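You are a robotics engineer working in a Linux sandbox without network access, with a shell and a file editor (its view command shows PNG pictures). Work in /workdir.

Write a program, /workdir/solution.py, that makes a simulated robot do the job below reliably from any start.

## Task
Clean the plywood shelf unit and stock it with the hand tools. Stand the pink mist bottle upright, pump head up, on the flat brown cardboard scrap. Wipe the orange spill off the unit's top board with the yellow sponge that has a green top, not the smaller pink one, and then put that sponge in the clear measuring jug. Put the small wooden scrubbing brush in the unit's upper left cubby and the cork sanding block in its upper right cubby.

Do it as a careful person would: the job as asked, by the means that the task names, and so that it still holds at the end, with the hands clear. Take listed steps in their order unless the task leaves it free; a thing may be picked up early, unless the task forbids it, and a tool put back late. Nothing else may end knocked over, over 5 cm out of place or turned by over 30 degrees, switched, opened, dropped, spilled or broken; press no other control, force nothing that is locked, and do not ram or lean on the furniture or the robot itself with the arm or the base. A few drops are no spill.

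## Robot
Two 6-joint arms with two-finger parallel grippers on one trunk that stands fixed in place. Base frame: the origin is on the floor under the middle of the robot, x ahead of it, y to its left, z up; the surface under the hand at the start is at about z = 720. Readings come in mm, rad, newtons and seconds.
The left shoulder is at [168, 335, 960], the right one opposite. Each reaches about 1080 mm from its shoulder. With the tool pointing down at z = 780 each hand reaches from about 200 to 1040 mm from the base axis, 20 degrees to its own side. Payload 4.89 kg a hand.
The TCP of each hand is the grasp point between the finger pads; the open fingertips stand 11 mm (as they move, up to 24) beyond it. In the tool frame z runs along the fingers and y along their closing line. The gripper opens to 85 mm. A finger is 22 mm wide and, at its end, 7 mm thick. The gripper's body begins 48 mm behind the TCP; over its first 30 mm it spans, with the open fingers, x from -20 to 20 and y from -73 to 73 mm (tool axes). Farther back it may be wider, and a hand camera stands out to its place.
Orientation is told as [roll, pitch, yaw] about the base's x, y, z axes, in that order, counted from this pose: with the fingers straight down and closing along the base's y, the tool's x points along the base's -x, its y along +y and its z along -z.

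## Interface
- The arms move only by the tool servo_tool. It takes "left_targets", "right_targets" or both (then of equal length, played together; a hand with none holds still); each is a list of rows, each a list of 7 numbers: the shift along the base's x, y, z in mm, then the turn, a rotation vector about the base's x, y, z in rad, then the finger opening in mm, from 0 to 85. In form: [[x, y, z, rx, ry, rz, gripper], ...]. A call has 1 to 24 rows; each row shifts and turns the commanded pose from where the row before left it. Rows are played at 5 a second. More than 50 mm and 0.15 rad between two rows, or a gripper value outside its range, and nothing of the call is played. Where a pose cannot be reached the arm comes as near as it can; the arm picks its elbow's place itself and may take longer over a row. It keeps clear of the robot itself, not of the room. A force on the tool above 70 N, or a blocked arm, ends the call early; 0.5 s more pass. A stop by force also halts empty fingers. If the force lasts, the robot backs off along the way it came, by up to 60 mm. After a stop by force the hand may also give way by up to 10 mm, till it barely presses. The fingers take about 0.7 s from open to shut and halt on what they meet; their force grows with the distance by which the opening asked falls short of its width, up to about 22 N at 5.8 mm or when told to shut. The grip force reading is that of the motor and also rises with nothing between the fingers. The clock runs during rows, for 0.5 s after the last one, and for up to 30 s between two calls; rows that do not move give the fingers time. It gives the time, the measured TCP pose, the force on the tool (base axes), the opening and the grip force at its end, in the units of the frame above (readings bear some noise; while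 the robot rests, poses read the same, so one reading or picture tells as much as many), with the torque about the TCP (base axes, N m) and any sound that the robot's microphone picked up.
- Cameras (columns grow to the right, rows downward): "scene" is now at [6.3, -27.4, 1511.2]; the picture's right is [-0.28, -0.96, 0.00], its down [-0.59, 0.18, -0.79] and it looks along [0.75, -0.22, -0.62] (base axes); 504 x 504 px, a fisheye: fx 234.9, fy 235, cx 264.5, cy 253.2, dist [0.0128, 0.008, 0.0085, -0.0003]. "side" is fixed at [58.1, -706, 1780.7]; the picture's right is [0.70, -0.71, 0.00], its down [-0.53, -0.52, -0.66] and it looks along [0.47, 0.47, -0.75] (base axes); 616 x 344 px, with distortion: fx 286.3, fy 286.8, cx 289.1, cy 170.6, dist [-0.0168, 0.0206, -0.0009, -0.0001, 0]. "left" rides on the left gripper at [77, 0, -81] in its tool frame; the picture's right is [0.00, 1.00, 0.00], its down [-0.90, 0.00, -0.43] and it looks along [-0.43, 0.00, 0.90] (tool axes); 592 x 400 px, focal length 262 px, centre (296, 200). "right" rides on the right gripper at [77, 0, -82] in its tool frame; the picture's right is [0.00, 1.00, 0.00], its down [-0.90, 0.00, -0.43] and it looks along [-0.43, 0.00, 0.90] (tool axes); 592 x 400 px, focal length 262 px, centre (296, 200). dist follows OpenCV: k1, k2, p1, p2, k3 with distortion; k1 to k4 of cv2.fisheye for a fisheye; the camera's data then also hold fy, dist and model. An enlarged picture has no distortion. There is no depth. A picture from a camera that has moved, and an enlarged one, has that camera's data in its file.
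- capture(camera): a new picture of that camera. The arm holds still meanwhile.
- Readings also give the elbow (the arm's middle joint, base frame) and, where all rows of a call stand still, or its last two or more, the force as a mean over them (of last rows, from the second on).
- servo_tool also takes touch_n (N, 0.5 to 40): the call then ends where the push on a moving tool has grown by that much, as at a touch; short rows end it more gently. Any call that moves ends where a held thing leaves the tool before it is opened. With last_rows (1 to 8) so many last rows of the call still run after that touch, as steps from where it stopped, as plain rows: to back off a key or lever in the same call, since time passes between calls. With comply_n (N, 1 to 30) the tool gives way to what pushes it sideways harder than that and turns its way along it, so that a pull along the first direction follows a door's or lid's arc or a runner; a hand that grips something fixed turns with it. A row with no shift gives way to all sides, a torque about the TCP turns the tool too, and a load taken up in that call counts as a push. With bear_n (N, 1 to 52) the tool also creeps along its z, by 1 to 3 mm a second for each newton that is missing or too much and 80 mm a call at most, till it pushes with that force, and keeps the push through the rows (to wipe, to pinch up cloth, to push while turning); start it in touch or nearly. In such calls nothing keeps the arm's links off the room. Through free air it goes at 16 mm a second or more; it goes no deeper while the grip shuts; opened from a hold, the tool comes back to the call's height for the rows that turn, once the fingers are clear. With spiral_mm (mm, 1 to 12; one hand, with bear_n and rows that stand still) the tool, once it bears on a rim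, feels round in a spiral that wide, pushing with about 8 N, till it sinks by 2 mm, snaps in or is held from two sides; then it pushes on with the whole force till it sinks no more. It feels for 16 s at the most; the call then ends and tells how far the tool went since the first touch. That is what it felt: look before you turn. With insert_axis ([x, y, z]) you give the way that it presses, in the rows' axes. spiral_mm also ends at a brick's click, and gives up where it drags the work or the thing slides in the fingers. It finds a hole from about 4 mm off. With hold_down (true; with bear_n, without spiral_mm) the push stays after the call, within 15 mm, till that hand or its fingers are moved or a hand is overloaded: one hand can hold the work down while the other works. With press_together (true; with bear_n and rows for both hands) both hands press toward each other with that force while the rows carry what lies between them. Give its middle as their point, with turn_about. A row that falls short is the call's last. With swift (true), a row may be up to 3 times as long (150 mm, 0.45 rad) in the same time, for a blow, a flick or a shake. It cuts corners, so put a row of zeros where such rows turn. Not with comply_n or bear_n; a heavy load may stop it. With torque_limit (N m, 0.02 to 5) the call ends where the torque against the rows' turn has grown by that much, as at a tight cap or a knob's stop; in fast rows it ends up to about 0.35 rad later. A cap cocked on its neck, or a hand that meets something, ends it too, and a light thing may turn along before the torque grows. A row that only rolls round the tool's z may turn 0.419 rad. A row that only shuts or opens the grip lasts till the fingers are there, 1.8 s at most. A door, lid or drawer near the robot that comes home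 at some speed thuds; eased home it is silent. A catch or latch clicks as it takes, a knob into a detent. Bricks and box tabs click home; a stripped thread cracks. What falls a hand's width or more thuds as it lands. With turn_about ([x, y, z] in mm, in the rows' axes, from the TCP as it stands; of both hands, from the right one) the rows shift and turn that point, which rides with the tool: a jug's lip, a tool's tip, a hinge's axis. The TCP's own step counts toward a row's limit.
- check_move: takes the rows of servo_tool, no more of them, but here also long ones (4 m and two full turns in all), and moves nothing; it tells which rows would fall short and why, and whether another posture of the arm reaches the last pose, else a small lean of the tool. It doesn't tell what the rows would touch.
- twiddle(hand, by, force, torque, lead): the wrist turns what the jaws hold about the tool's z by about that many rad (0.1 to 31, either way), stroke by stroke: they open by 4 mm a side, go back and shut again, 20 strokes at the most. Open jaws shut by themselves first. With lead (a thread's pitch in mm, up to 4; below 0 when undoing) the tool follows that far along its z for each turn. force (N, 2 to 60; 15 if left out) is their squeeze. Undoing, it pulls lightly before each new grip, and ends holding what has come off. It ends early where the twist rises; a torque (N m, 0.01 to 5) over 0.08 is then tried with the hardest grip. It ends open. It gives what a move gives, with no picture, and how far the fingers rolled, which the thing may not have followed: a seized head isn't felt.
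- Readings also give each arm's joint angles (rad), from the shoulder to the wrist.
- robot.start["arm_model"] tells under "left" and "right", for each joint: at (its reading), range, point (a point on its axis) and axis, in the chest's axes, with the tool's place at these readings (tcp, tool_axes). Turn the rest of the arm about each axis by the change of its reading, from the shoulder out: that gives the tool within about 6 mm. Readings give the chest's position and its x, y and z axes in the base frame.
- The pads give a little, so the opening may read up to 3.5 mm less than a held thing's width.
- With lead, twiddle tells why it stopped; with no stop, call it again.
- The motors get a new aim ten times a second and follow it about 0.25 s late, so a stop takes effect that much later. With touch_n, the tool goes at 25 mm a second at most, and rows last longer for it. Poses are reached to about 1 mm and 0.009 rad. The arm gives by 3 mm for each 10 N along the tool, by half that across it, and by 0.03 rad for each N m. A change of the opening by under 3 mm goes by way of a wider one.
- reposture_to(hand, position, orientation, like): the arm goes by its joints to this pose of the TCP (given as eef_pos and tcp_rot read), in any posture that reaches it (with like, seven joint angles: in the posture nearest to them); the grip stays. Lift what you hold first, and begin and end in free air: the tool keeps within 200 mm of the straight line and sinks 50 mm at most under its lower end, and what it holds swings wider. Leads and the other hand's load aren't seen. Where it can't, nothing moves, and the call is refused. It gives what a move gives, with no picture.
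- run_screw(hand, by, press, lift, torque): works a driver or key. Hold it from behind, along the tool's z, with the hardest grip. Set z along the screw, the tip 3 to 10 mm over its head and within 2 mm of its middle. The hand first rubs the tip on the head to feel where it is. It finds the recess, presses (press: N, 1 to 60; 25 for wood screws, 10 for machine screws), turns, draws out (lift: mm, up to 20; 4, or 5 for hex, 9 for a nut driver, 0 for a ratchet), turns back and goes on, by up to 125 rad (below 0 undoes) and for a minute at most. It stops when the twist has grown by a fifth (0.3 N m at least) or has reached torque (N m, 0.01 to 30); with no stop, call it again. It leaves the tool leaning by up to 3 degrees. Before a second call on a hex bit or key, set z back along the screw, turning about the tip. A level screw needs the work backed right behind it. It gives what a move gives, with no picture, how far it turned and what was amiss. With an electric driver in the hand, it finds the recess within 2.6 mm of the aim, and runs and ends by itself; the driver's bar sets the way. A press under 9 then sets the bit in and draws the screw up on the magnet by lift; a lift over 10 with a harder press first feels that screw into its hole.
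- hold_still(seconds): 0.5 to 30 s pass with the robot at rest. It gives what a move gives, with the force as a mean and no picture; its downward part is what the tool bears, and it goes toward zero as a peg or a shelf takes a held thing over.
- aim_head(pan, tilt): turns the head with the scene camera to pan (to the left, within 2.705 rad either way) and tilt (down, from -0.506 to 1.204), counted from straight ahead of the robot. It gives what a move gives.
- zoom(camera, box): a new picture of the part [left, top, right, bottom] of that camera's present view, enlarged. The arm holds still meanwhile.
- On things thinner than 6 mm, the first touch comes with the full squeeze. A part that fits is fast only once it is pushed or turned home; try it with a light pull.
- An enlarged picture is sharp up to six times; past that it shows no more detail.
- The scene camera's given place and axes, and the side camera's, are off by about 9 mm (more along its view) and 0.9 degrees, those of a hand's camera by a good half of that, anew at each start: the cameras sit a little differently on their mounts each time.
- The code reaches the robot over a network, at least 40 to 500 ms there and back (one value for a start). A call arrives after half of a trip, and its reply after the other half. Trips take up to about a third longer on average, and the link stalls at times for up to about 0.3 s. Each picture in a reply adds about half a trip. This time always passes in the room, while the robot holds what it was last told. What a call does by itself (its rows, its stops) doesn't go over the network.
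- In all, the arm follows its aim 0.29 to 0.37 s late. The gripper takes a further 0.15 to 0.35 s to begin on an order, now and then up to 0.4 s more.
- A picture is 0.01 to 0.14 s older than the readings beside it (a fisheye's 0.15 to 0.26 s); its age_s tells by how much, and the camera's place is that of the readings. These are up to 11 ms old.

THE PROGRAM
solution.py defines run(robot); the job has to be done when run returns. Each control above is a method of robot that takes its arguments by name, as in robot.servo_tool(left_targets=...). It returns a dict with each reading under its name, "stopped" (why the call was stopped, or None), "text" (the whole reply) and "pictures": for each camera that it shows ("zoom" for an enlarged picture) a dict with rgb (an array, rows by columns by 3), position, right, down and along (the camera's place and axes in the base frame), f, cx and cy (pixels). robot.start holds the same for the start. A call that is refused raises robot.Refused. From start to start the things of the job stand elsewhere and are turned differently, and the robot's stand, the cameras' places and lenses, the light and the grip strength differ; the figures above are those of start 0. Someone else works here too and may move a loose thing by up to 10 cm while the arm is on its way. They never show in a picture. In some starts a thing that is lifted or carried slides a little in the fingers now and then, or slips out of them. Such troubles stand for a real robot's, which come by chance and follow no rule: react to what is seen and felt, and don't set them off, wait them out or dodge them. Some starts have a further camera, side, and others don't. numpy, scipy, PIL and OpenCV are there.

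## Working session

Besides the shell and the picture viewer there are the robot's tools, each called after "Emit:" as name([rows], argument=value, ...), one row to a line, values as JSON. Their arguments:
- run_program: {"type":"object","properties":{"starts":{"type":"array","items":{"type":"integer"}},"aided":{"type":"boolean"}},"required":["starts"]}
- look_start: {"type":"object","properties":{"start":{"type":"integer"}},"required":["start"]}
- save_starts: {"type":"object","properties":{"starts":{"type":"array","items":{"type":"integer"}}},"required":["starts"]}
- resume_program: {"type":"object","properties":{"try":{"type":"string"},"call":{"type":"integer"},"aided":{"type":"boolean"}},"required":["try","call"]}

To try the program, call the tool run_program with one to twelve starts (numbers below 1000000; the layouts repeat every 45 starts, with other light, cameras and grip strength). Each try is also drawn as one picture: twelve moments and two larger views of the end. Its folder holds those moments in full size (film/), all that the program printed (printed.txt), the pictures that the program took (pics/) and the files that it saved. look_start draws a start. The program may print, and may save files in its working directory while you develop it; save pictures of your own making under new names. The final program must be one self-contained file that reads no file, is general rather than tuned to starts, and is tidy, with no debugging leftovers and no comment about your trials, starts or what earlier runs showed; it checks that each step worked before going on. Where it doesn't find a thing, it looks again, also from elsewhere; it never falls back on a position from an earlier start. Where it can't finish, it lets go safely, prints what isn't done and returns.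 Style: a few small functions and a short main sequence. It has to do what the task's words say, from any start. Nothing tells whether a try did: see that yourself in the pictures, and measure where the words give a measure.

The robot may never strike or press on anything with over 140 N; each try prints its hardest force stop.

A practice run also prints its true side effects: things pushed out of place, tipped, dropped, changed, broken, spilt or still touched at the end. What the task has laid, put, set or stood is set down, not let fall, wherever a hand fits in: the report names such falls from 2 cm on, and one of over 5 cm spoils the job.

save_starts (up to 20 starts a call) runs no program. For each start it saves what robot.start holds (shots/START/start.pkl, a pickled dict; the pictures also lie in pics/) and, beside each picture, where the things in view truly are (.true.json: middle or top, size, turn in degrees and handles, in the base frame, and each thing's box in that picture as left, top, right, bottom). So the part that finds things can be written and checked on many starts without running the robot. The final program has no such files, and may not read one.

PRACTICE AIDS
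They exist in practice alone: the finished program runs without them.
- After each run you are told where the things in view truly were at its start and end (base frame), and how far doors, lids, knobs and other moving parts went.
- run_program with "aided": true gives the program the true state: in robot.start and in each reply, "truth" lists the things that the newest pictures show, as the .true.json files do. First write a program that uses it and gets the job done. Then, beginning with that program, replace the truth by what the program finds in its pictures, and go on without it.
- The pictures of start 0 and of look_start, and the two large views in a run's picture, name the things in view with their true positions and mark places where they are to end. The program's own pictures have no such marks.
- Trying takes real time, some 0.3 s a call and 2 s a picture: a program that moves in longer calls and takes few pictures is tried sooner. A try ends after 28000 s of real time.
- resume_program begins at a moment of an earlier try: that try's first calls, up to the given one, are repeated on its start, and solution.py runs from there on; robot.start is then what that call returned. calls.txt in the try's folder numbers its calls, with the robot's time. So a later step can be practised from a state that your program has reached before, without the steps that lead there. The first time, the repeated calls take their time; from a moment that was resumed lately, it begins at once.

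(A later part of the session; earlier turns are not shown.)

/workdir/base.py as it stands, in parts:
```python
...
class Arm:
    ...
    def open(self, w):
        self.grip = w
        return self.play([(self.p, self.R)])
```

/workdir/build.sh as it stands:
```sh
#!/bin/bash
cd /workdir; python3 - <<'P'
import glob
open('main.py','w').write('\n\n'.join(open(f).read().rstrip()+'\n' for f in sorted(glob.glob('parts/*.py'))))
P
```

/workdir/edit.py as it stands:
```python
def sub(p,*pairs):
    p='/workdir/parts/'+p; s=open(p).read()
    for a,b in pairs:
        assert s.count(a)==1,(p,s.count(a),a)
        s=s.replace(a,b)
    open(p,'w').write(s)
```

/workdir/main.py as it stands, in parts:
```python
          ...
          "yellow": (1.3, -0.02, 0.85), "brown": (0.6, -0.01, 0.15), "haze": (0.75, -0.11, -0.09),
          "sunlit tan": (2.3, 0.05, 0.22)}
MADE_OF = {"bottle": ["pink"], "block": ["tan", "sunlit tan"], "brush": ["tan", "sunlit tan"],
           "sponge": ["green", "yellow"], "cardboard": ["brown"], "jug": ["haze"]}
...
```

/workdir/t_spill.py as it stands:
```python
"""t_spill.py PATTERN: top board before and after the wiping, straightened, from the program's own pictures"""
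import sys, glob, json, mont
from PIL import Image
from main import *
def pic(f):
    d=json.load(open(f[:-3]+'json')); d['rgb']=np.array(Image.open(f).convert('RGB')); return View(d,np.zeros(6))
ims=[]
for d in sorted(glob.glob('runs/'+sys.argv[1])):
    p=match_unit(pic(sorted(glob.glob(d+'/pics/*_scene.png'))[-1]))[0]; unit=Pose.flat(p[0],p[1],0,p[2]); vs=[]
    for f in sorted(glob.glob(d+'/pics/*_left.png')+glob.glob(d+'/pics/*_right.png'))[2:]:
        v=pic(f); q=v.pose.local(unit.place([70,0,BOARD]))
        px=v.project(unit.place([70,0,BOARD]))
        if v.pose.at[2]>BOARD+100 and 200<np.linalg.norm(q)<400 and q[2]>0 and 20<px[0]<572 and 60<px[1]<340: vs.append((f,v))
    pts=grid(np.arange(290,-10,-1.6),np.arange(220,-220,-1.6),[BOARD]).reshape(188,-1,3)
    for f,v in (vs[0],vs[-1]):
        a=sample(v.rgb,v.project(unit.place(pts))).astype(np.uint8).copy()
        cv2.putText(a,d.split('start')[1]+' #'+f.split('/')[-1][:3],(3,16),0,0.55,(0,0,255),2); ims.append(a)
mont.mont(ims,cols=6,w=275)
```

View /tmp/m.png

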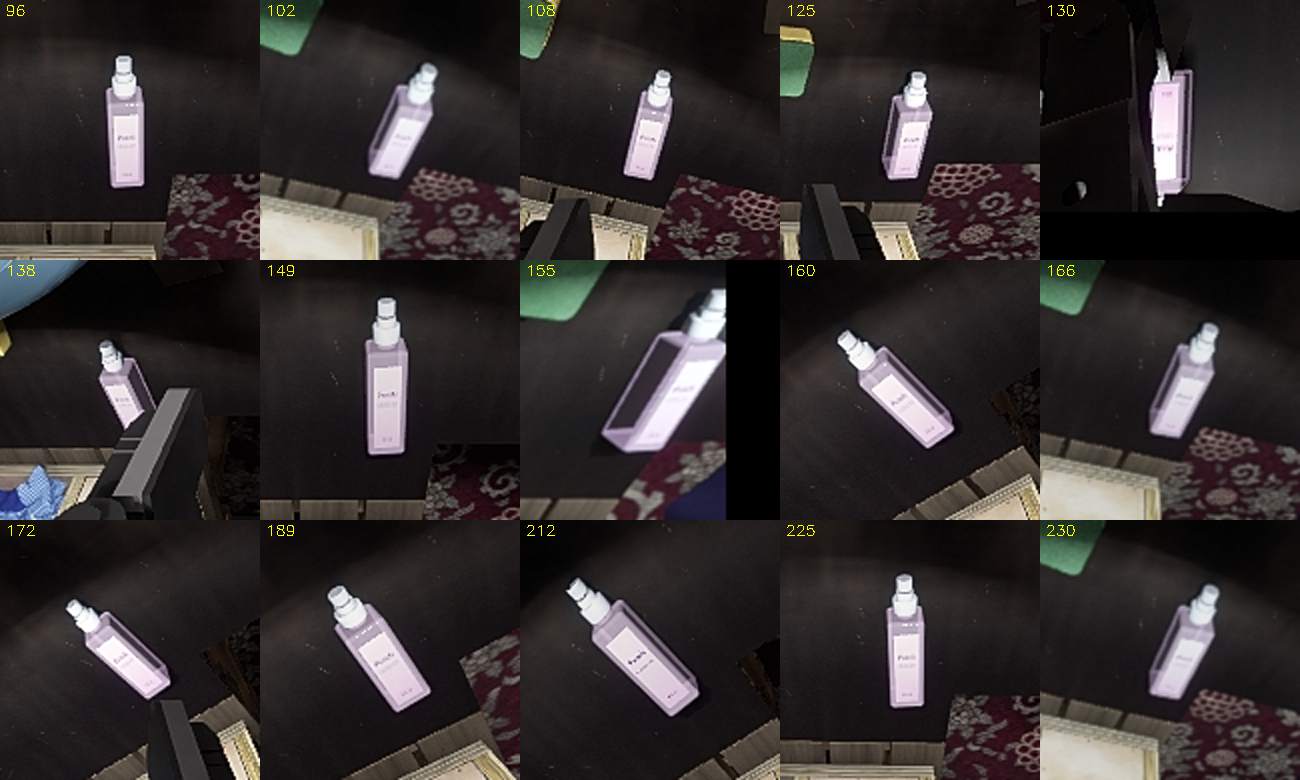

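```bash
cd /workdir; cat > /tmp/e.py <<'E'
from edit import sub
sub('35_finding.py' if False else '30_things.py',('"sunlit tan": (2.3, 0.05, 0.22)}','"sunlit tan": (2.3, 0.05, 0.22), "pink label": (2.0, 0.07, -0.13)}'),
('MADE_OF = {"bottle": ["pink"],','MADE_OF = {"bottle": ["pink", "pink label"],'))
E
PYTHONPATH=. python /tmp/e.py; ./build.sh; awk 'length>120' main.py; OMP_NUM_THREADS=1 python -W ignore /tmp/s.py | head -24
(OMP_NUM_THREADS=1 timeout 400 python -W ignore t_replay.py known '034_*' '029_*' '028_*' > /tmp/k.txt 2>&1) & (OMP_NUM_THREADS=1 timeout 400 python -W ignore t_replay.py fresh '034_*' '029_*' '028_*' '02[0-2]_*' '01[2368]_*' > /tmp/f.txt 2>&1); wait; tail -n 16 /tmp/k.txt /tmp/f.txt
```

```text
96 s0.90 [631. 349. 738.] true 0.90 1.00 [632. 349. 737.] [ 2.45  0.06 -0.06]
102 s0.88 [621. 362. 738.] true 0.87 1.00 [620. 362. 737.] [ 2.29  0.01 -0.11]
108 s0.90 [632. 352. 738.] true 0.90 1.00 [629. 352. 737.] [ 2.49  0.06 -0.09]
125 s0.88 [629. 348. 738.] true 0.87 1.00 [630. 348. 737.] [ 2.37  0.08 -0.12]
130 s0.83 [619. 361. 738.] true 0.66 1.00 [622. 354. 737.] [ 2.97  0.1  -0.11]
138 s0.73 [611. 351. 738.] true 0.71 1.00 [627. 351. 737.] [ 1.68  0.06 -0.13]
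149 s0.88 [633. 347. 738.] true 0.88 1.00 [633. 349. 737.] [ 2.33  0.06 -0.06]
155 s0.81 [624. 360. 738.] true 0.82 1.00 [624. 360. 737.] [ 1.91  0.04 -0.15]
160 s0.90 [627. 349. 738.] true 0.90 1.00 [628. 348. 737.] [ 2.46  0.06 -0.08]
166 s0.83 [623. 361. 738.] true 0.82 1.00 [620. 361. 737.] [ 2.14 -0.01 -0.12]
172 s0.90 [627. 350. 738.] true 0.90 1.00 [627. 350. 737.] [ 2.44  0.05 -0.1 ]
189 s0.89 [627. 345. 738.] true 0.89 1.00 [628. 345. 737.] [ 2.41  0.06 -0.07]
212 s0.91 [624. 348. 738.] true 0.91 1.00 [624. 348. 737.] [ 2.47  0.05 -0.07]
225 s0.94 [638. 350. 738.] true 0.94 1.00 [633. 349. 737.] [ 2.41  0.07 -0.06]
230 s0.83 [620. 361. 738.] true 0.83 1.00 [620. 361. 737.] [ 2.17 -0.   -0.11]
236 s0.90 [630. 351. 738.] true 0.90 1.00 [628. 351. 737.] [ 2.48  0.05 -0.11]
252 s0.87 [630. 349. 738.] true 0.87 1.00 [627. 347. 737.] [ 2.27  0.07 -0.12]
256 s0.82 [624. 358. 738.] true 0.69 1.00 [625. 355. 737.] [ 2.82  0.14 -0.13]
==> /tmp/k.txt <==
known 034/102:22 brush e175 s0.85 1.00 [-272.  120.  737.]
known 029/74:14 bottle e107 s0.95 1.00 [-151.  147.  738.]
known 029/74:15 bottle e105 s0.94 1.00 [-152.  146.  738.]
known 029/74:16 bottle e103 s1.00 1.00 [-155.  146.  738.]
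known 029/90:23 bottle e27 s1.00 1.00 [-363.  420.  738.]
known 029/90:24 bottle e30 s0.98 1.00 [-368.  417.  738.]
known 029/90:25 bottle e28 s0.98 1.00 [-366.  420.  738.]
known 028/60:23 bottle e77 s1.00 1.00 [-166.  250.  738.]
known 028/60:24 bottle e75 s0.93 1.00 [-167.  250.  738.]
known 028/60:25 bottle e74 s0.94 1.00 [-168.  251.  738.]
known 028/60:31 bottle e96 s0.94 1.00 [-44. 192. 738.]
known 028/60:32 bottle e95 s0.97 1.00 [-44. 192. 738.]
known 028/66:24 brush e164 s1.00 1.00 [-218.  115.  737.]
[(('known', 'block', 'ok'), 1111), (('known', 'bottle', 'bad'), 11), (('known', 'bottle', 'ok'), 1115), (('known', 'brush', 'bad'), 2), (('known', 'brush', 'ok'), 1093), (('known', 'cardboard', 'ok'), 1165), (('known', 'jug', 'ok'), 1165), (('known', 'sponge', 'ok'), 459)] 1165 0.20s/view

==> /tmp/f.txt <==
[(('fresh', 'block', 'ok'), 104), (('fresh', 'bottle', 'ok'), 52), (('fresh', 'brush', 'ok'), 105), (('fresh', 'cardboard', 'ok'), 89), (('fresh', 'jug', 'ok'), 40), (('fresh', 'sponge', 'ok'), 92)] 2070 0.13s/view
```

```bash
cd /workdir; ./build.sh; cp main.py solution.py; cp main.py good_044.py; python -c "import ast;ast.parse(open('solution.py').read())"; wc solution.py; diff good_043.py solution.py
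```

```text
 1536  9330 73459 solution.py
303,304c303,304
<           "sunlit tan": (2.3, 0.05, 0.22)}
< MADE_OF = {"bottle": ["pink"], "block": ["tan", "sunlit tan"], "brush": ["tan", "sunlit tan"],
---
>           "sunlit tan": (2.3, 0.05, 0.22), "pink label": (2.0, 0.07, -0.13)}
> MADE_OF = {"bottle": ["pink", "pink label"], "block": ["tan", "sunlit tan"], "brush": ["tan", "sunlit tan"],
```

Emit:
run_program(starts=[30,31,32,33,34,35,36,37,38,39], aided=false)

```text
start 30: the program ran to its end; ended at 660 s after 266 calls; force stops 0; side effects: none; picture: runs/044_start30/film.png
truly, at the start (base frame, mm): mist bottle middle [919.0, 181.0, 966.0], turned -91.0 degrees; cardboard scrap middle [434.0, 329.0, 722.0], turned 7.0 degrees; sponge middle [479.0, -158.0, 736.0]; measuring jug middle [391.0, -366.0, 792.0], turned -161.0 degrees; small scrubbing brush middle [389.0, 154.0, 737.0], turned 69.0 degrees; upper left cubby top [990.0, 137.0, 949.0], turned -90.0 degrees; sanding block middle [575.0, 23.0, 735.0], turned 2.0 degrees; upper right cubby top [990.0, -66.0, 949.0], turned -90.0 degrees
truly, at the end (base frame, mm): mist bottle middle [434.0, 329.0, 778.0], turned 136.0 degrees; cardboard scrap middle [434.0, 329.0, 722.0], turned 7.0 degrees; sponge middle [401.0, -373.0, 773.0]; measuring jug middle [391.0, -366.0, 792.0], turned -161.0 degrees; small scrubbing brush middle [915.0, 138.0, 966.0], turned 1.0 degrees; upper left cubby top [990.0, 137.0, 949.0], turned -90.0 degrees; sanding block middle [924.0, -65.0, 964.0], turned 0.0 degrees; upper right cubby top [990.0, -66.0, 949.0], turned -90.0 degrees
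truly, parts that move: mist button slides from 0 (shut) to 5 (open) mm: -0 at the start, -0 to -0 on the way, -0 at the end; plywood drawer slides from 0 (shut) to 190 (open) mm: 0 at the start, 0 to 0 on the way, 0 at the end; spray cleaner trigger turns from 0 (shut) to 20 (open) degrees: -0 at the start, -0 to -0 on the way, -0 at the end
Trouble: the block has left the fingers
Trouble: the block didn't reach its place (stopped in row 4 (left hand): the force on the tool changed by as much as was asked; the commanded pose now lies on the row's line, as far along as the tool got)
Trouble: withdrawing the hand: stopped in row 12 (left hand): the held thing left the tool; the commanded pose is now the measured one
The job is done.

start 31: the program ran to its end; ended at 613 s after 239 calls; force stops 0; side effects: none; picture: runs/044_start31/film.png
truly, at the start (base frame, mm): mist bottle middle [919.0, 181.0, 966.0], turned -91.0 degrees; cardboard scrap middle [374.0, 314.0, 722.0], turned -52.0 degrees; sponge middle [635.0, -103.0, 736.0]; measuring jug middle [428.0, -505.0, 792.0], turned -43.0 degrees; small scrubbing brush middle [513.0, 233.0, 737.0], turned -8.0 degrees; upper left cubby top [990.0, 137.0, 949.0], turned -90.0 degrees; sanding block middle [593.0, 16.0, 735.0], turned 73.0 degrees; upper right cubby top [990.0, -66.0, 949.0], turned -90.0 degrees
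truly, at the end (base frame, mm): mist bottle middle [375.0, 315.0, 778.0], turned 12.0 degrees; cardboard scrap middle [374.0, 314.0, 722.0], turned -52.0 degrees; sponge middle [417.0, -491.0, 771.0]; measuring jug middle [428.0, -505.0, 792.0], turned -43.0 degrees; small scrubbing brush middle [912.0, 136.0, 966.0], turned -180.0 degrees; upper left cubby top [990.0, 137.0, 949.0], turned -90.0 degrees; sanding block middle [919.0, -66.0, 964.0], turned 1.0 degrees; upper right cubby top [990.0, -66.0, 949.0], turned -90.0 degrees
truly, parts that move: mist button slides from 0 (shut) to 5 (open) mm: -0 at the start, -0 to -0 on the way, -0 at the end; plywood drawer slides from 0 (shut) to 190 (open) mm: 0 at the start, 0 to 0 on the way, 0 at the end; spray cleaner trigger turns from 0 (shut) to 20 (open) degrees: -0 at the start, -0 to -0 on the way, -0 at the end
The job is done.

start 32: the program ran to its end; ended at 712 s after 271 calls; force stops 0; side effects: none; picture: runs/044_start32/film.png
truly, at the start (base frame, mm): mist bottle middle [919.0, 181.0, 966.0], turned -91.0 degrees; cardboard scrap middle [642.0, 253.0, 722.0], turned 92.0 degrees; sponge middle [498.0, -274.0, 736.0]; measuring jug middle [464.0, -434.0, 792.0], turned -17.0 degrees; small scrubbing brush middle [340.0, 61.0, 737.0], turned -73.0 degrees; upper left cubby top [990.0, 137.0, 949.0], turned -90.0 degrees; sanding block middle [357.0, -118.0, 735.0], turned -6.0 degrees; upper right cubby top [990.0, -66.0, 949.0], turned -90.0 degrees
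truly, at the end (base frame, mm): mist bottle middle [644.0, 251.0, 778.0], turned 74.0 degrees; cardboard scrap middle [642.0, 253.0, 722.0], turned 92.0 degrees; sponge middle [461.0, -429.0, 772.0]; measuring jug middle [464.0, -434.0, 792.0], turned -17.0 degrees; small scrubbing brush middle [913.0, 137.0, 966.0], turned -180.0 degrees; upper left cubby top [990.0, 137.0, 949.0], turned -90.0 degrees; sanding block middle [919.0, -66.0, 964.0], turned -179.0 degrees; upper right cubby top [990.0, -66.0, 949.0], turned -90.0 degrees
truly, parts that move: mist button slides from 0 (shut) to 5 (open) mm: -0 at the start, -0 to -0 on the way, -0 at the end; plywood drawer slides from 0 (shut) to 190 (open) mm: 0 at the start, 0 to 0 on the way, 0 at the end; spray cleaner trigger turns from 0 (shut) to 20 (open) degrees: -0 at the start, -0 to -0 on the way, -0 at the end
Trouble: withdrawing the hand: stopped in row 10 (right hand): the held thing left the tool; the commanded pose is now the measured one
Trouble: the right arm didn't arrive (stopped in row 18 (right hand): the held thing left the tool; the commanded pose is now the measured one)
The job is done.

start 33: the program ran to its end; ended at 579 s after 227 calls; force stops 0; side effects: none; picture: runs/044_start33/film.png
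truly, at the start (base frame, mm): mist bottle middle [592.0, 1061.0, 966.0], turned -46.0 degrees; cardboard scrap middle [148.0, 827.0, 722.0], turned -93.0 degrees; sponge middle [544.0, 645.0, 736.0]; measuring jug middle [582.0, 357.0, 792.0], turned 60.0 degrees; small scrubbing brush middle [322.0, 758.0, 737.0], turned 8.0 degrees; upper left cubby top [673.0, 1080.0, 949.0], turned -45.0 degrees; sanding block middle [498.0, 736.0, 735.0], turned -145.0 degrees; upper right cubby top [817.0, 936.0, 949.0], turned -45.0 degrees
truly, at the end (base frame, mm): mist bottle middle [149.0, 828.0, 778.0], turned 138.0 degrees; cardboard scrap middle [148.0, 827.0, 722.0], turned -93.0 degrees; sponge middle [566.0, 344.0, 771.0]; measuring jug middle [582.0, 357.0, 792.0], turned 60.0 degrees; small scrubbing brush middle [617.0, 1028.0, 966.0], turned 46.0 degrees; upper left cubby top [673.0, 1080.0, 949.0], turned -45.0 degrees; sanding block middle [769.0, 888.0, 964.0], turned 45.0 degrees; upper right cubby top [817.0, 936.0, 949.0], turned -45.0 degrees
truly, parts that move: mist button slides from 0 (shut) to 5 (open) mm: -0 at the start, -0 to -0 on the way, -0 at the end; plywood drawer slides from 0 (shut) to 190 (open) mm: 0 at the start, 0 to 0 on the way, 0 at the end
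Trouble: withdrawing the hand: stopped in row 8 (left hand): the held thing left the tool; the commanded pose is now the measured one
The job is done.

start 34: the program ran to its end; ended at 631 s after 240 calls; force stops 0; side effects: none; picture: runs/044_start34/film.png
truly, at the start (base frame, mm): mist bottle middle [869.0, 331.0, 966.0], turned -91.0 degrees; cardboard scrap middle [454.0, 271.0, 722.0], turned -46.0 degrees; sponge middle [346.0, -107.0, 736.0]; measuring jug middle [522.0, -46.0, 792.0], turned -166.0 degrees; small scrubbing brush middle [321.0, 337.0, 737.0], turned 109.0 degrees; upper left cubby top [940.0, 287.0, 949.0], turned -90.0 degrees; sanding block middle [354.0, 103.0, 735.0], turned 1.0 degrees; upper right cubby top [940.0, 84.0, 949.0], turned -90.0 degrees
truly, at the end (base frame, mm): mist bottle middle [467.0, 257.0, 778.0], turned 40.0 degrees; cardboard scrap middle [454.0, 271.0, 722.0], turned -46.0 degrees; sponge middle [529.0, -38.0, 771.0]; measuring jug middle [522.0, -46.0, 792.0], turned -167.0 degrees; small scrubbing brush middle [866.0, 287.0, 966.0], turned 0.0 degrees; upper left cubby top [940.0, 287.0, 949.0], turned -90.0 degrees; sanding block middle [871.0, 83.0, 964.0], turned 1.0 degrees; upper right cubby top [940.0, 84.0, 949.0], turned -90.0 degrees
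truly, parts that move: mist button slides from 0 (shut) to 5 (open) mm: -0 at the start, -0 to -0 on the way, -0 at the end; plywood drawer slides from 0 (shut) to 190 (open) mm: 0 at the start, 0 to 0 on the way, 0 at the end
Trouble: the block didn't reach its place (stopped in row 4 (left hand): the force on the tool changed by as much as was asked; the commanded pose now lies on the row's line, as far along as the tool got)
Trouble: withdrawing the hand: stopped in row 13 (left hand): the held thing left the tool; the commanded pose is now the measured one
The job is done.

start 35: the program ran to its end; ended at 793 s after 289 calls; force stops 0; side effects: none; picture: runs/044_start35/film.png
truly, at the start (base frame, mm): mist bottle middle [869.0, -69.0, 966.0], turned -91.0 degrees; cardboard scrap middle [423.0, 238.0, 722.0], turned 151.0 degrees; sponge middle [408.0, -348.0, 736.0]; measuring jug middle [377.0, -650.0, 792.0], turned 46.0 degrees; small scrubbing brush middle [414.0, -177.0, 737.0], turned -101.0 degrees; upper left cubby top [940.0, -113.0, 949.0], turned -90.0 degrees; sanding block middle [542.0, -202.0, 735.0], turned -136.0 degrees; upper right cubby top [940.0, -316.0, 949.0], turned -90.0 degrees
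truly, at the end (base frame, mm): mist bottle middle [425.0, 237.0, 778.0], turned -57.0 degrees; cardboard scrap middle [423.0, 238.0, 722.0], turned 151.0 degrees; sponge middle [362.0, -657.0, 771.0]; measuring jug middle [377.0, -650.0, 792.0], turned 46.0 degrees; small scrubbing brush middle [861.0, -113.0, 966.0], turned -180.0 degrees; upper left cubby top [940.0, -113.0, 949.0], turned -90.0 degrees; sanding block middle [868.0, -316.0, 964.0], turned 0.0 degrees; upper right cubby top [940.0, -316.0, 949.0], turned -90.0 degrees
truly, parts that move: mist button slides from 0 (shut) to 5 (open) mm: -0 at the start, -0 to -0 on the way, -0 at the end; plywood drawer slides from 0 (shut) to 190 (open) mm: 0 at the start, 0 to 0 on the way, 0 at the end; spray cleaner trigger turns from 0 (shut) to 20 (open) degrees: -0 at the start, -0 to -0 on the way, -0 at the end
Trouble: the left arm didn't arrive (stopped in row 18 (left hand): the held thing left the tool; the commanded pose is now the measured one)
Trouble: withdrawing the hand: stopped in row 12 (left hand): the held thing left the tool; the commanded pose is now the measured one
Trouble: the left arm didn't arrive (stopped in row 10 (left hand): the held thing left the tool; the commanded pose is now the measured one)
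Trouble: the block has left the fingers
Trouble: the right arm didn't arrive (stopped in row 21 (right hand): the held thing left the tool; the commanded pose is now the measured one)
The job is done.

start 36: the program ran to its end; ended at 422 s after 179 calls; force stops 0; side effects: none; picture: runs/044_start36/film.png
truly, at the start (base frame, mm): mist bottle middle [557.0, 743.0, 966.0], turned -46.0 degrees; cardboard scrap middle [237.0, 685.0, 722.0], turned 133.0 degrees; sponge middle [522.0, 273.0, 736.0]; measuring jug middle [574.0, 0.0, 792.0], turned -92.0 degrees; small scrubbing brush middle [378.0, 309.0, 737.0], turned 153.0 degrees; upper left cubby top [638.0, 762.0, 949.0], turned -45.0 degrees; sanding block middle [423.0, 118.0, 735.0], turned -148.0 degrees; upper right cubby top [782.0, 618.0, 949.0], turned -45.0 degrees
truly, at the end (base frame, mm): mist bottle middle [237.0, 685.0, 778.0], turned -124.0 degrees; cardboard scrap middle [237.0, 685.0, 722.0], turned 133.0 degrees; sponge middle [571.0, 15.0, 771.0]; measuring jug middle [574.0, 0.0, 792.0], turned -92.0 degrees; small scrubbing brush middle [582.0, 705.0, 966.0], turned 45.0 degrees; upper left cubby top [638.0, 762.0, 949.0], turned -45.0 degrees; sanding block middle [733.0, 573.0, 964.0], turned 46.0 degrees; upper right cubby top [782.0, 618.0, 949.0], turned -45.0 degrees
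truly, parts that move: mist button slides from 0 (shut) to 5 (open) mm: -0 at the start, -0 to -0 on the way, -0 at the end; plywood drawer slides from 0 (shut) to 190 (open) mm: 0 at the start, 0 to 0 on the way, 0 at the end; spray cleaner trigger turns from 0 (shut) to 20 (open) degrees: -0 at the start, -0 to -0 on the way, -0 at the end
The job is done.

start 37: the program ran to its end; ended at 1432 s after 658 calls; force stops 0; side effects: small brush tipped; picture: runs/044_start37/film.png
truly, at the start (base frame, mm): mist bottle middle [592.0, 778.0, 966.0], turned -46.0 degrees; cardboard scrap middle [306.0, 691.0, 722.0], turned 109.0 degrees; sponge middle [436.0, 296.0, 736.0]; measuring jug middle [632.0, 52.0, 792.0], turned 2.0 degrees; small scrubbing brush middle [315.0, 453.0, 737.0], turned 92.0 degrees; upper left cubby top [673.0, 797.0, 949.0], turned -45.0 degrees; sanding block middle [444.0, 475.0, 735.0], turned -37.0 degrees; upper right cubby top [817.0, 654.0, 949.0], turned -45.0 degrees
truly, at the end (base frame, mm): mist bottle middle [307.0, 692.0, 778.0], turned 17.0 degrees; cardboard scrap middle [306.0, 691.0, 722.0], turned 109.0 degrees; sponge middle [623.0, 44.0, 772.0]; measuring jug middle [632.0, 52.0, 792.0], turned 2.0 degrees; small scrubbing brush middle [580.0, 707.0, 966.0], turned -135.0 degrees; upper left cubby top [673.0, 797.0, 949.0], turned -45.0 degrees; sanding block middle [766.0, 604.0, 964.0], turned 45.0 degrees; upper right cubby top [817.0, 654.0, 949.0], turned -45.0 degrees
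truly, parts that move: mist button slides from 0 (shut) to 5 (open) mm: -0 at the start, -0 to -0 on the way, -0 at the end; plywood drawer slides from 0 (shut) to 190 (open) mm: 0 at the start, 0 to 0 on the way, 0 at the end; spray cleaner trigger turns from 0 (shut) to 20 (open) degrees: -0 at the start, -0 to -0 on the way, -0 at the end
Trouble: the bottle has left the fingers
Trouble: withdrawing the hand: stopped in row 8 (left hand): the held thing left the tool; the commanded pose is now the measured one
Trouble: the brush wasn't found
Trouble: the brush wasn't found
Trouble: the left arm didn't arrive (stopped in row 23 (left hand): the held thing left the tool; the commanded pose is now the measured one)
Trouble: the left arm didn't arrive (stopped in row 22 (left hand): the held thing left the tool; the commanded pose is now the measured one)
Trouble: the brush wasn't found
Trouble: the brush wasn't found
Not done: the brush is in the left cubby

start 38: the program ran to its end; ended at 553 s after 219 calls; force stops 0; side effects: none; picture: runs/044_start38/film.png
truly, at the start (base frame, mm): mist bottle middle [969.0, 131.0, 966.0], turned -91.0 degrees; cardboard scrap middle [458.0, 376.0, 722.0], turned -58.0 degrees; sponge middle [559.0, -390.0, 736.0]; measuring jug middle [610.0, -212.0, 792.0], turned 83.0 degrees; small scrubbing brush middle [410.0, 47.0, 737.0], turned 95.0 degrees; upper left cubby top [1040.0, 87.0, 949.0], turned -90.0 degrees; sanding block middle [432.0, -169.0, 735.0], turned 14.0 degrees; upper right cubby top [1040.0, -116.0, 949.0], turned -90.0 degrees
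truly, at the end (base frame, mm): mist bottle middle [460.0, 375.0, 778.0], turned 143.0 degrees; cardboard scrap middle [458.0, 376.0, 722.0], turned -58.0 degrees; sponge middle [602.0, -234.0, 771.0]; measuring jug middle [610.0, -212.0, 792.0], turned 83.0 degrees; small scrubbing brush middle [964.0, 87.0, 966.0], turned 0.0 degrees; upper left cubby top [1040.0, 87.0, 949.0], turned -90.0 degrees; sanding block middle [971.0, -109.0, 964.0], turned 0.0 degrees; upper right cubby top [1040.0, -116.0, 949.0], turned -90.0 degrees
truly, parts that move: mist button slides from 0 (shut) to 5 (open) mm: -0 at the start, -0 to -0 on the way, -0 at the end; plywood drawer slides from 0 (shut) to 190 (open) mm: 0 at the start, 0 to 0 on the way, 0 at the end
The job is done.

start 39: the program ran to its end; ended at 651 s after 251 calls; force stops 0; side effects: none; picture: runs/044_start39/film.png
truly, at the start (base frame, mm): mist bottle middle [869.0, 331.0, 966.0], turned -91.0 degrees; cardboard scrap middle [612.0, 273.0, 722.0], turned 157.0 degrees; sponge middle [414.0, -152.0, 736.0]; measuring jug middle [341.0, -391.0, 792.0], turned -54.0 degrees; small scrubbing brush middle [310.0, 228.0, 737.0], turned -61.0 degrees; upper left cubby top [940.0, 287.0, 949.0], turned -90.0 degrees; sanding block middle [325.0, 83.0, 735.0], turned 106.0 degrees; upper right cubby top [940.0, 84.0, 949.0], turned -90.0 degrees
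truly, at the end (base frame, mm): mist bottle middle [614.0, 275.0, 778.0], turned 76.0 degrees; cardboard scrap middle [612.0, 273.0, 722.0], turned 157.0 degrees; sponge middle [333.0, -383.0, 771.0]; measuring jug middle [341.0, -391.0, 792.0], turned -54.0 degrees; small scrubbing brush middle [862.0, 287.0, 966.0], turned 180.0 degrees; upper left cubby top [940.0, 287.0, 949.0], turned -90.0 degrees; sanding block middle [873.0, 85.0, 964.0], turned -180.0 degrees; upper right cubby top [940.0, 84.0, 949.0], turned -90.0 degrees
truly, parts that move: mist button slides from 0 (shut) to 5 (open) mm: -0 at the start, -0 to -0 on the way, -0 at the end; plywood drawer slides from 0 (shut) to 190 (open) mm: 0 at the start, 0 to 0 on the way, 0 at the end; spray cleaner trigger turns from 0 (shut) to 20 (open) degrees: -0 at the start, -0 to -0 on the way, -0 at the end
Trouble: the block didn't reach its place (stopped in row 5 (left hand): the force on the tool changed by as much as was asked; the commanded pose now lies on the row's line, as far along as the tool got)
The job is done.
```

```bash
cd /workdir; ls runs | tail -12; OMP_NUM_THREADS=1 python -W ignore t_spill.py '044_*'; cat runs/044_start37/printed.txt
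```

```text
043_start157
043_start158
044_start30
044_start31
044_start32
044_start33
044_start34
044_start35
044_start36
044_start37
044_start38
044_start39
Trouble: the bottle has left the fingers
Trouble: withdrawing the hand: stopped in row 8 (left hand): the held thing left the tool; the commanded pose is now the measured one
Trouble: the brush wasn't found
Trouble: the brush wasn't found
Trouble: the left arm didn't arrive (stopped in row 23 (left hand): the held thing left the tool; the commanded pose is now the measured one)
Trouble: the left arm didn't arrive (stopped in row 22 (left hand): the held thing left the tool; the commanded pose is now the measured one)
Trouble: the brush wasn't found
Trouble: the brush wasn't found
Not done: the brush is in the left cubby
```

View /workdir/runs/044_start37/film.png

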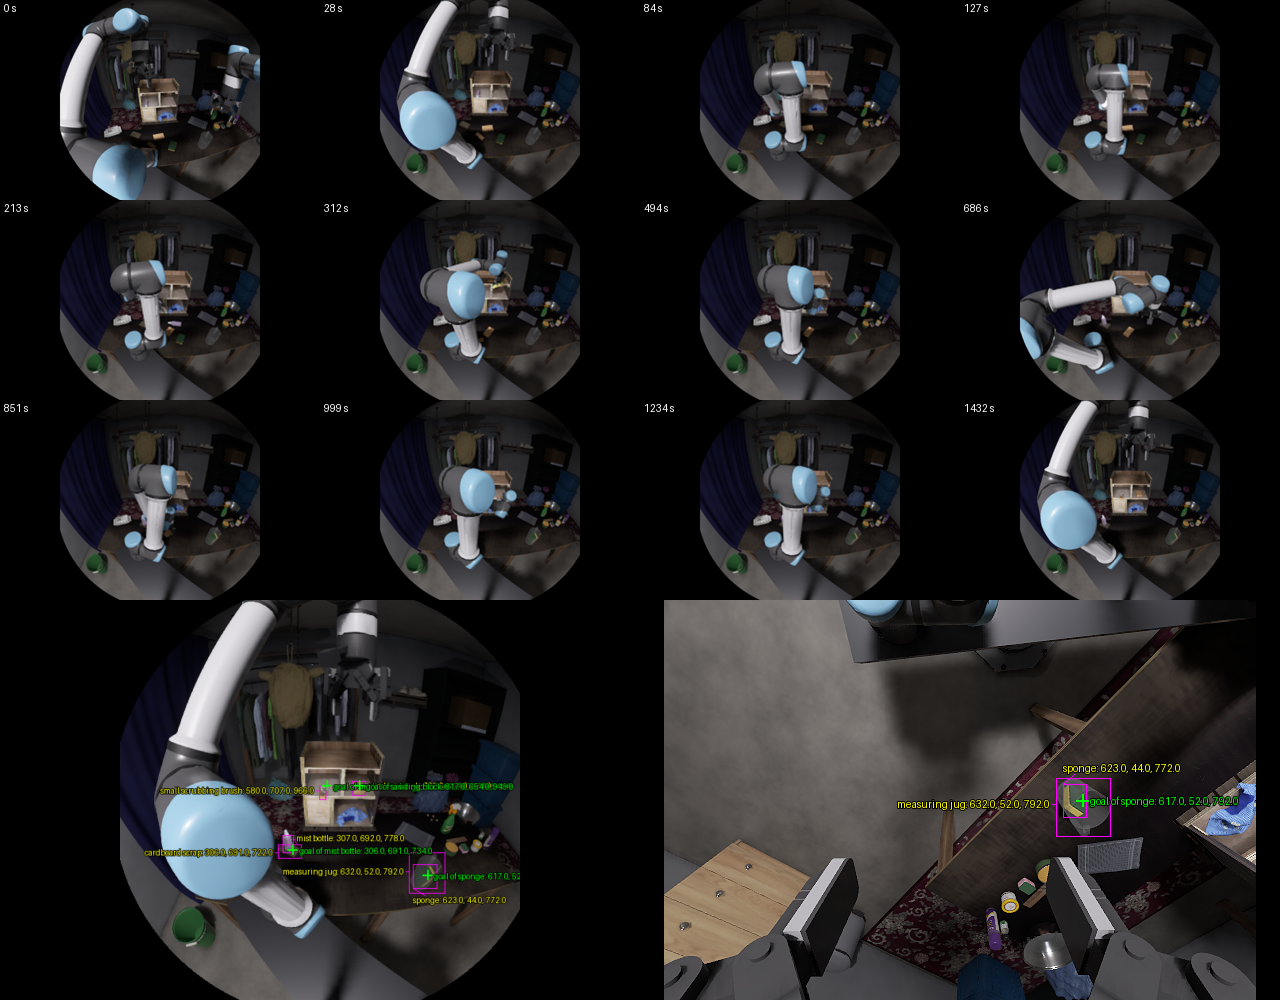

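View /tmp/m.png

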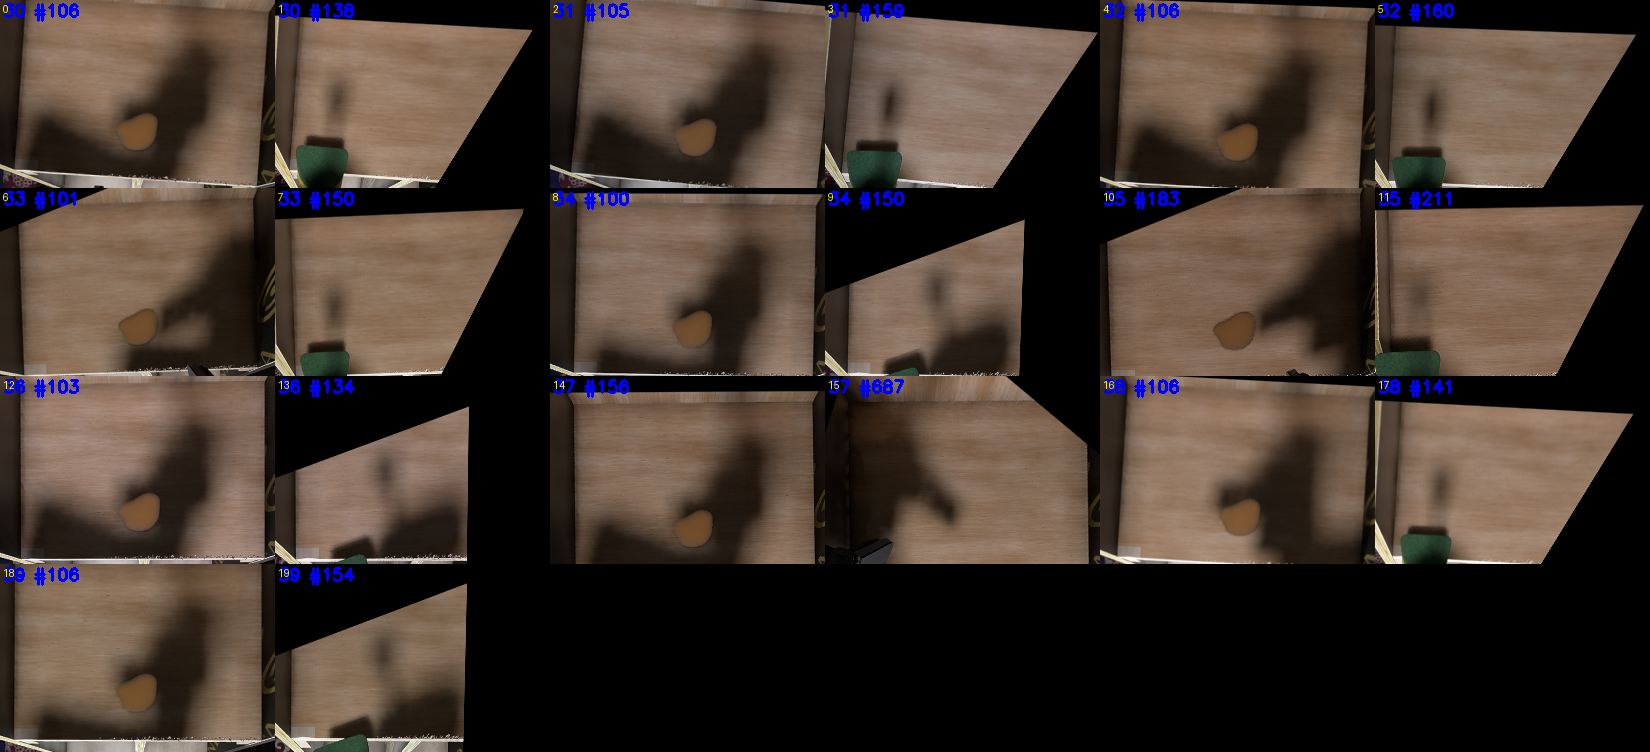

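```bash
cd /workdir; ls runs/044_start37/pics | grep png | tr '\n' ' ' | cut -c1-4000; echo; sed -n 1,3p runs/044_start37/calls.txt | cut -c1-200; wc -l runs/044_start37/calls.txt; ls parts; cat mont.py
```

```text
000_left.png 000_right.png 000_scene.png 000_side.png 004_scene.png 007_scene.png 008_zoom.png 013_left.png 018_left.png 026_right.png 031_right.png 039_left.png 043_left.png 048_left.png 054_left.png 057_left.png 069_left.png 075_left.png 078_left.png 089_left.png 095_left.png 098_left.png 105_left.png 115_left.png 117_left.png 129_left.png 134_left.png 136_left.png 143_left.png 151_left.png 156_left.png 161_left.png 164_left.png 172_left.png 185_left.png 188_left.png 197_left.png 201_left.png 204_left.png 211_left.png 220_left.png 223_left.png 231_right.png 239_left.png 242_left.png 246_left.png 249_left.png 254_left.png 258_left.png 262_left.png 265_left.png 270_left.png 275_right.png 280_left.png 283_left.png 288_left.png 291_left.png 295_left.png 298_left.png 303_left.png 307_left.png 311_left.png 315_left.png 319_left.png 324_right.png 329_left.png 333_left.png 338_left.png 341_left.png 345_left.png 348_left.png 352_left.png 357_left.png 361_left.png 364_left.png 368_left.png 373_right.png 379_left.png 382_left.png 386_left.png 389_left.png 393_left.png 397_left.png 401_left.png 405_left.png 409_left.png 412_left.png 417_left.png 422_right.png 427_left.png 430_left.png 436_left.png 438_left.png 445_left.png 454_left.png 456_left.png 468_left.png 472_left.png 474_left.png 487_left.png 491_left.png 493_left.png 501_left.png 509_left.png 513_left.png 516_left.png 520_left.png 523_left.png 528_left.png 531_left.png 535_left.png 539_left.png 543_left.png 546_left.png 550_left.png 556_right.png 561_left.png 564_left.png 568_left.png 571_left.png 575_left.png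 578_left.png 582_left.png 587_left.png 591_left.png 594_left.png 598_left.png 603_right.png 608_left.png 611_left.png 616_left.png 619_left.png 624_left.png 627_left.png 631_left.png 635_left.png 639_left.png 642_left.png 646_left.png 651_right.png 657_left.png 660_left.png 664_left.png 667_left.png 671_left.png 674_left.png 678_left.png 682_left.png 687_left.png 690_left.png 694_left.png 699_right.png 704_left.png 707_left.png 712_left.png 

1 1.9 s servo_tool
2 5.3 s servo_tool
3 5.4 s capture
658 runs/044_start37/calls.txt
00_head.py
10_view.py
20_unit.py
30_things.py
35_finding.py
40_arm.py
50_cell.py
60_seeing.py
70_plans.py
80_moves.py
90_job.py
import sys, glob
from PIL import Image, ImageDraw
def mont(files, out='/tmp/m.png', cols=3, w=640, gamma=1.0, label=True):
    ims=[Image.open(f).convert('RGB') if isinstance(f,str) else Image.fromarray(f) for f in files]
    ims=[im.resize((w,int(im.height*w/im.width)),Image.LANCZOS) for im in ims]
    if gamma!=1: ims=[im.point(lambda v:255*(v/255)**gamma) for im in ims]
    rows=[ims[i:i+cols] for i in range(0,len(ims),cols)]
    H=sum(max(i.height for i in r) for r in rows)
    W=Image.new('RGB',(w*cols,H)); y=0;k=0
    for r in rows:
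        for j,im in enumerate(r):
            W.paste(im,(j*w,y))
            if label: ImageDraw.Draw(W).text((j*w+3,y+3),files[k].split('/')[-1] if isinstance(files[k],str) else str(k),fill=(255,255,0))
            k+=1
        y+=max(i.height for i in r)
    W.save(out)
if __name__=='__main__':
    import argparse
    a=argparse.ArgumentParser(); a.add_argument('f',nargs='+'); a.add_argument('-c',type=int,default=3); a.add_argument('-w',type=int,default=640); a.add_argument('-g',type=float,default=1.0); a.add_argument('-o',default='/tmp/m.png')
    a=a.parse_args(); mont(a.f,a.o,a.c,a.w,a.g)
```

```bash
cd /workdir; grep -n "^def \|^class " solution.py
```

```text
23:class Trouble(Exception):
27:class Missing(Trouble):
33:def turn(vector):
37:def turn_vector(axes):
41:def level(heading):
45:def bearing(vector):
49:def wrapped(angle, period=2 * np.pi):
53:def grid(*values):
58:class Pose(namedtuple("Pose", "at axes")):
92:class View:
138:def sample(image, pixels, outside=0.0):
146:def usual(tones, axis):
151:def blurred(image, sigma):
187:def unit_pattern():
202:def match_unit(view):
225:def edge_marks(view, unit, reach):
249:def fit_unit(views, place, mounts):
286:def slab(length, width, corner, heights):
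309:def stands(pose):
313:def height_of(name, axes):
317:def level_under(name, pose):
322:def faces(name, pose):
327:def lies_flat(name, pose):
331:def apart(a, b):
338:def tinted(view, name):
344:def resembles(name, steps):
350:def outline(view, shape, pose):
363:def steps_across(image, pixels, normals):
367:def fit_outline(view, image, shape, pose, reaches, trust=0.0):
393:def agreement(view, image, name, pose):
407:def covered(view, points):
413:def rolled(view, pose):
434:def cork_side_told(view, pose):
445:def likely_places(view, name, attitude, spots):
474:def tool_axes(heading, lean, camera_over=True):
479:def fingertip(opening):
485:def hand_balls(opening):
499:def filling(name):
506:def laden(name, grip):
511:def width_in(name, grip):
515:def wide_for(name, grip):
519:def gaps(balls, boxes):
527:def ball_gap(some, others):
532:def placed(pose, balls):
536:class Arm:
654:def rows_needed(a, b, step):
658:def between(a, b, step):
670:class Cell:
804:def ranked(*options):
810:def either_way(middle, step, count):
816:def note_unit(cell, view):
827:def find_unit(cell):
844:def measure_unit(cell, arm):
868:def spots_in_sight(cell, name, view):
881:def sought(cell, name, view, expected=None):
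903:def pointed(view, name, pose):
915:def locate(cell, name, view, expected=None):
927:def shift_of(name, before, now):
933:def observe(cell, view, but=None):
943:def look_again(cell, name, view):
955:def views_of(cell, target, slant=0.0):
965:def search(cell, *names):
978:def views_showing(cell, name):
987:def inspect(cell, name):
994:def spill_in(cell, view, low, high):
1006:def green_in_jug(cell, view):
1018:def backed(pose, by):
1022:def grips_on(name, offsets, leans, camera_over=(False,), rolls=(FLAT,), clear=3.5):
1037:def way_in(name, pose, grip):
1045:def best(options, room, enough, least):
1057:def room_to_grasp(cell, name, arm, grip, face):
1061:def grasp_for(cell, name, pose, holds, least, enough=9):
1067:def way_for(cell, name, arm, grip, ways):
1076:def headings_from(arm, at):
1080:def way_down(name, at, attitude, heading, stages):
1086:def ways_onto_cardboard(cell, arm):
1093:def ways_into_cubby(cell, name, side):
1100:def ways_over_spill(cell, arm):
1111:def ways_into_jug(cell, arm):
1119:def ways_aside(cell, name, grip, holds):
1139:def way_to_drag(cell, name):
1162:def must(stopped, doing):
1167:def check_hold(arm):
1172:def withdraw(arm, *onward, **options):
1180:def sighted(cell, name, arm, grip, face, tolerance):
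1188:def reach(cell, name, arm, grip, face):
1208:def grasp(cell, name, arm, grip, face):
1220:def lift(cell, arm):
1231:def carry(cell, arm, ways, target=None):
1252:def touch_down(arm, force, by=35):
1257:def let_go(cell, arm):
1267:def set_down(cell, arm, way, leeway=10):
1280:def lay_aside(cell, arm, holds):
1284:def slide(cell, name, holds, goal):
1298:def holds_for(cell, name, ways, next_ways):
1307:def grasp_to_move(cell, name, holds):
1321:def drag_clear(cell, name):
1339:def fetch(cell, name, ways, next_ways=None):
1360:def recover(cell):
1376:def is_placed(cell, name, fits):
1384:def draw_from_wall(cell):
1398:def put_cardboard_back(cell):
1409:def stand_bottle(cell):
1417:def bottle_stands(cell):
1425:def wipe_spill(cell):
1440:def board_is_clean(cell):
1454:def put_sponge_in_jug(cell):
1466:def sponge_is_in_jug(cell):
1479:def stow(cell, name, side):
1487:def is_stowed(cell, name, side):
1496:def achieve(cell, act, is_done):
1522:def run(robot):
```

```bash
cd /workdir; P=runs/044_start37/pics; python mont.py $P/197_left.png $P/201_left.png $P/204_left.png $P/211_left.png $P/220_left.png $P/223_left.png $P/239_left.png $P/242_left.png $P/246_left.png $P/249_left.png $P/254_left.png $P/258_left.png -c 4 -w 440 -g 0.8; sed -n 190,228p runs/044_start37/calls.txt | tr '\n' ';'
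```

```text
190 446.6 s check_move;191 452.1 s servo_tool;192 454.6 s servo_tool;193 454.8 s capture;194 455.2 s check_move;195 460.7 s servo_tool;196 463.3 s servo_tool;197 463.5 s check_move;198 469.0 s servo_tool;199 470.8 s servo_tool;200 470.9 s capture;201 471.6 s check_move;202 473.3 s servo_tool;203 473.4 s capture;204 474.6 s check_move;205 480.1 s servo_tool;206 482.1 s servo_tool;207 482.2 s capture;208 482.7 s check_move;209 486.3 s servo_tool;210 486.4 s capture;211 487.1 s check_move;212 492.6 s servo_tool;213 494.4 s servo_tool;214 494.5 s capture;215 495.2 s check_move;216 500.7 s servo_tool;217 502.4 s servo_tool;218 502.5 s capture;219 503.3 s check_move;220 508.8 s servo_tool;221 510.8 s servo_tool;222 510.9 s capture;223 511.6 s check_move;224 514.1 s servo_tool;225 514.2 s capture;226 515.7 s check_move;227 521.2 s servo_tool;228 523.5 s servo_tool;
```

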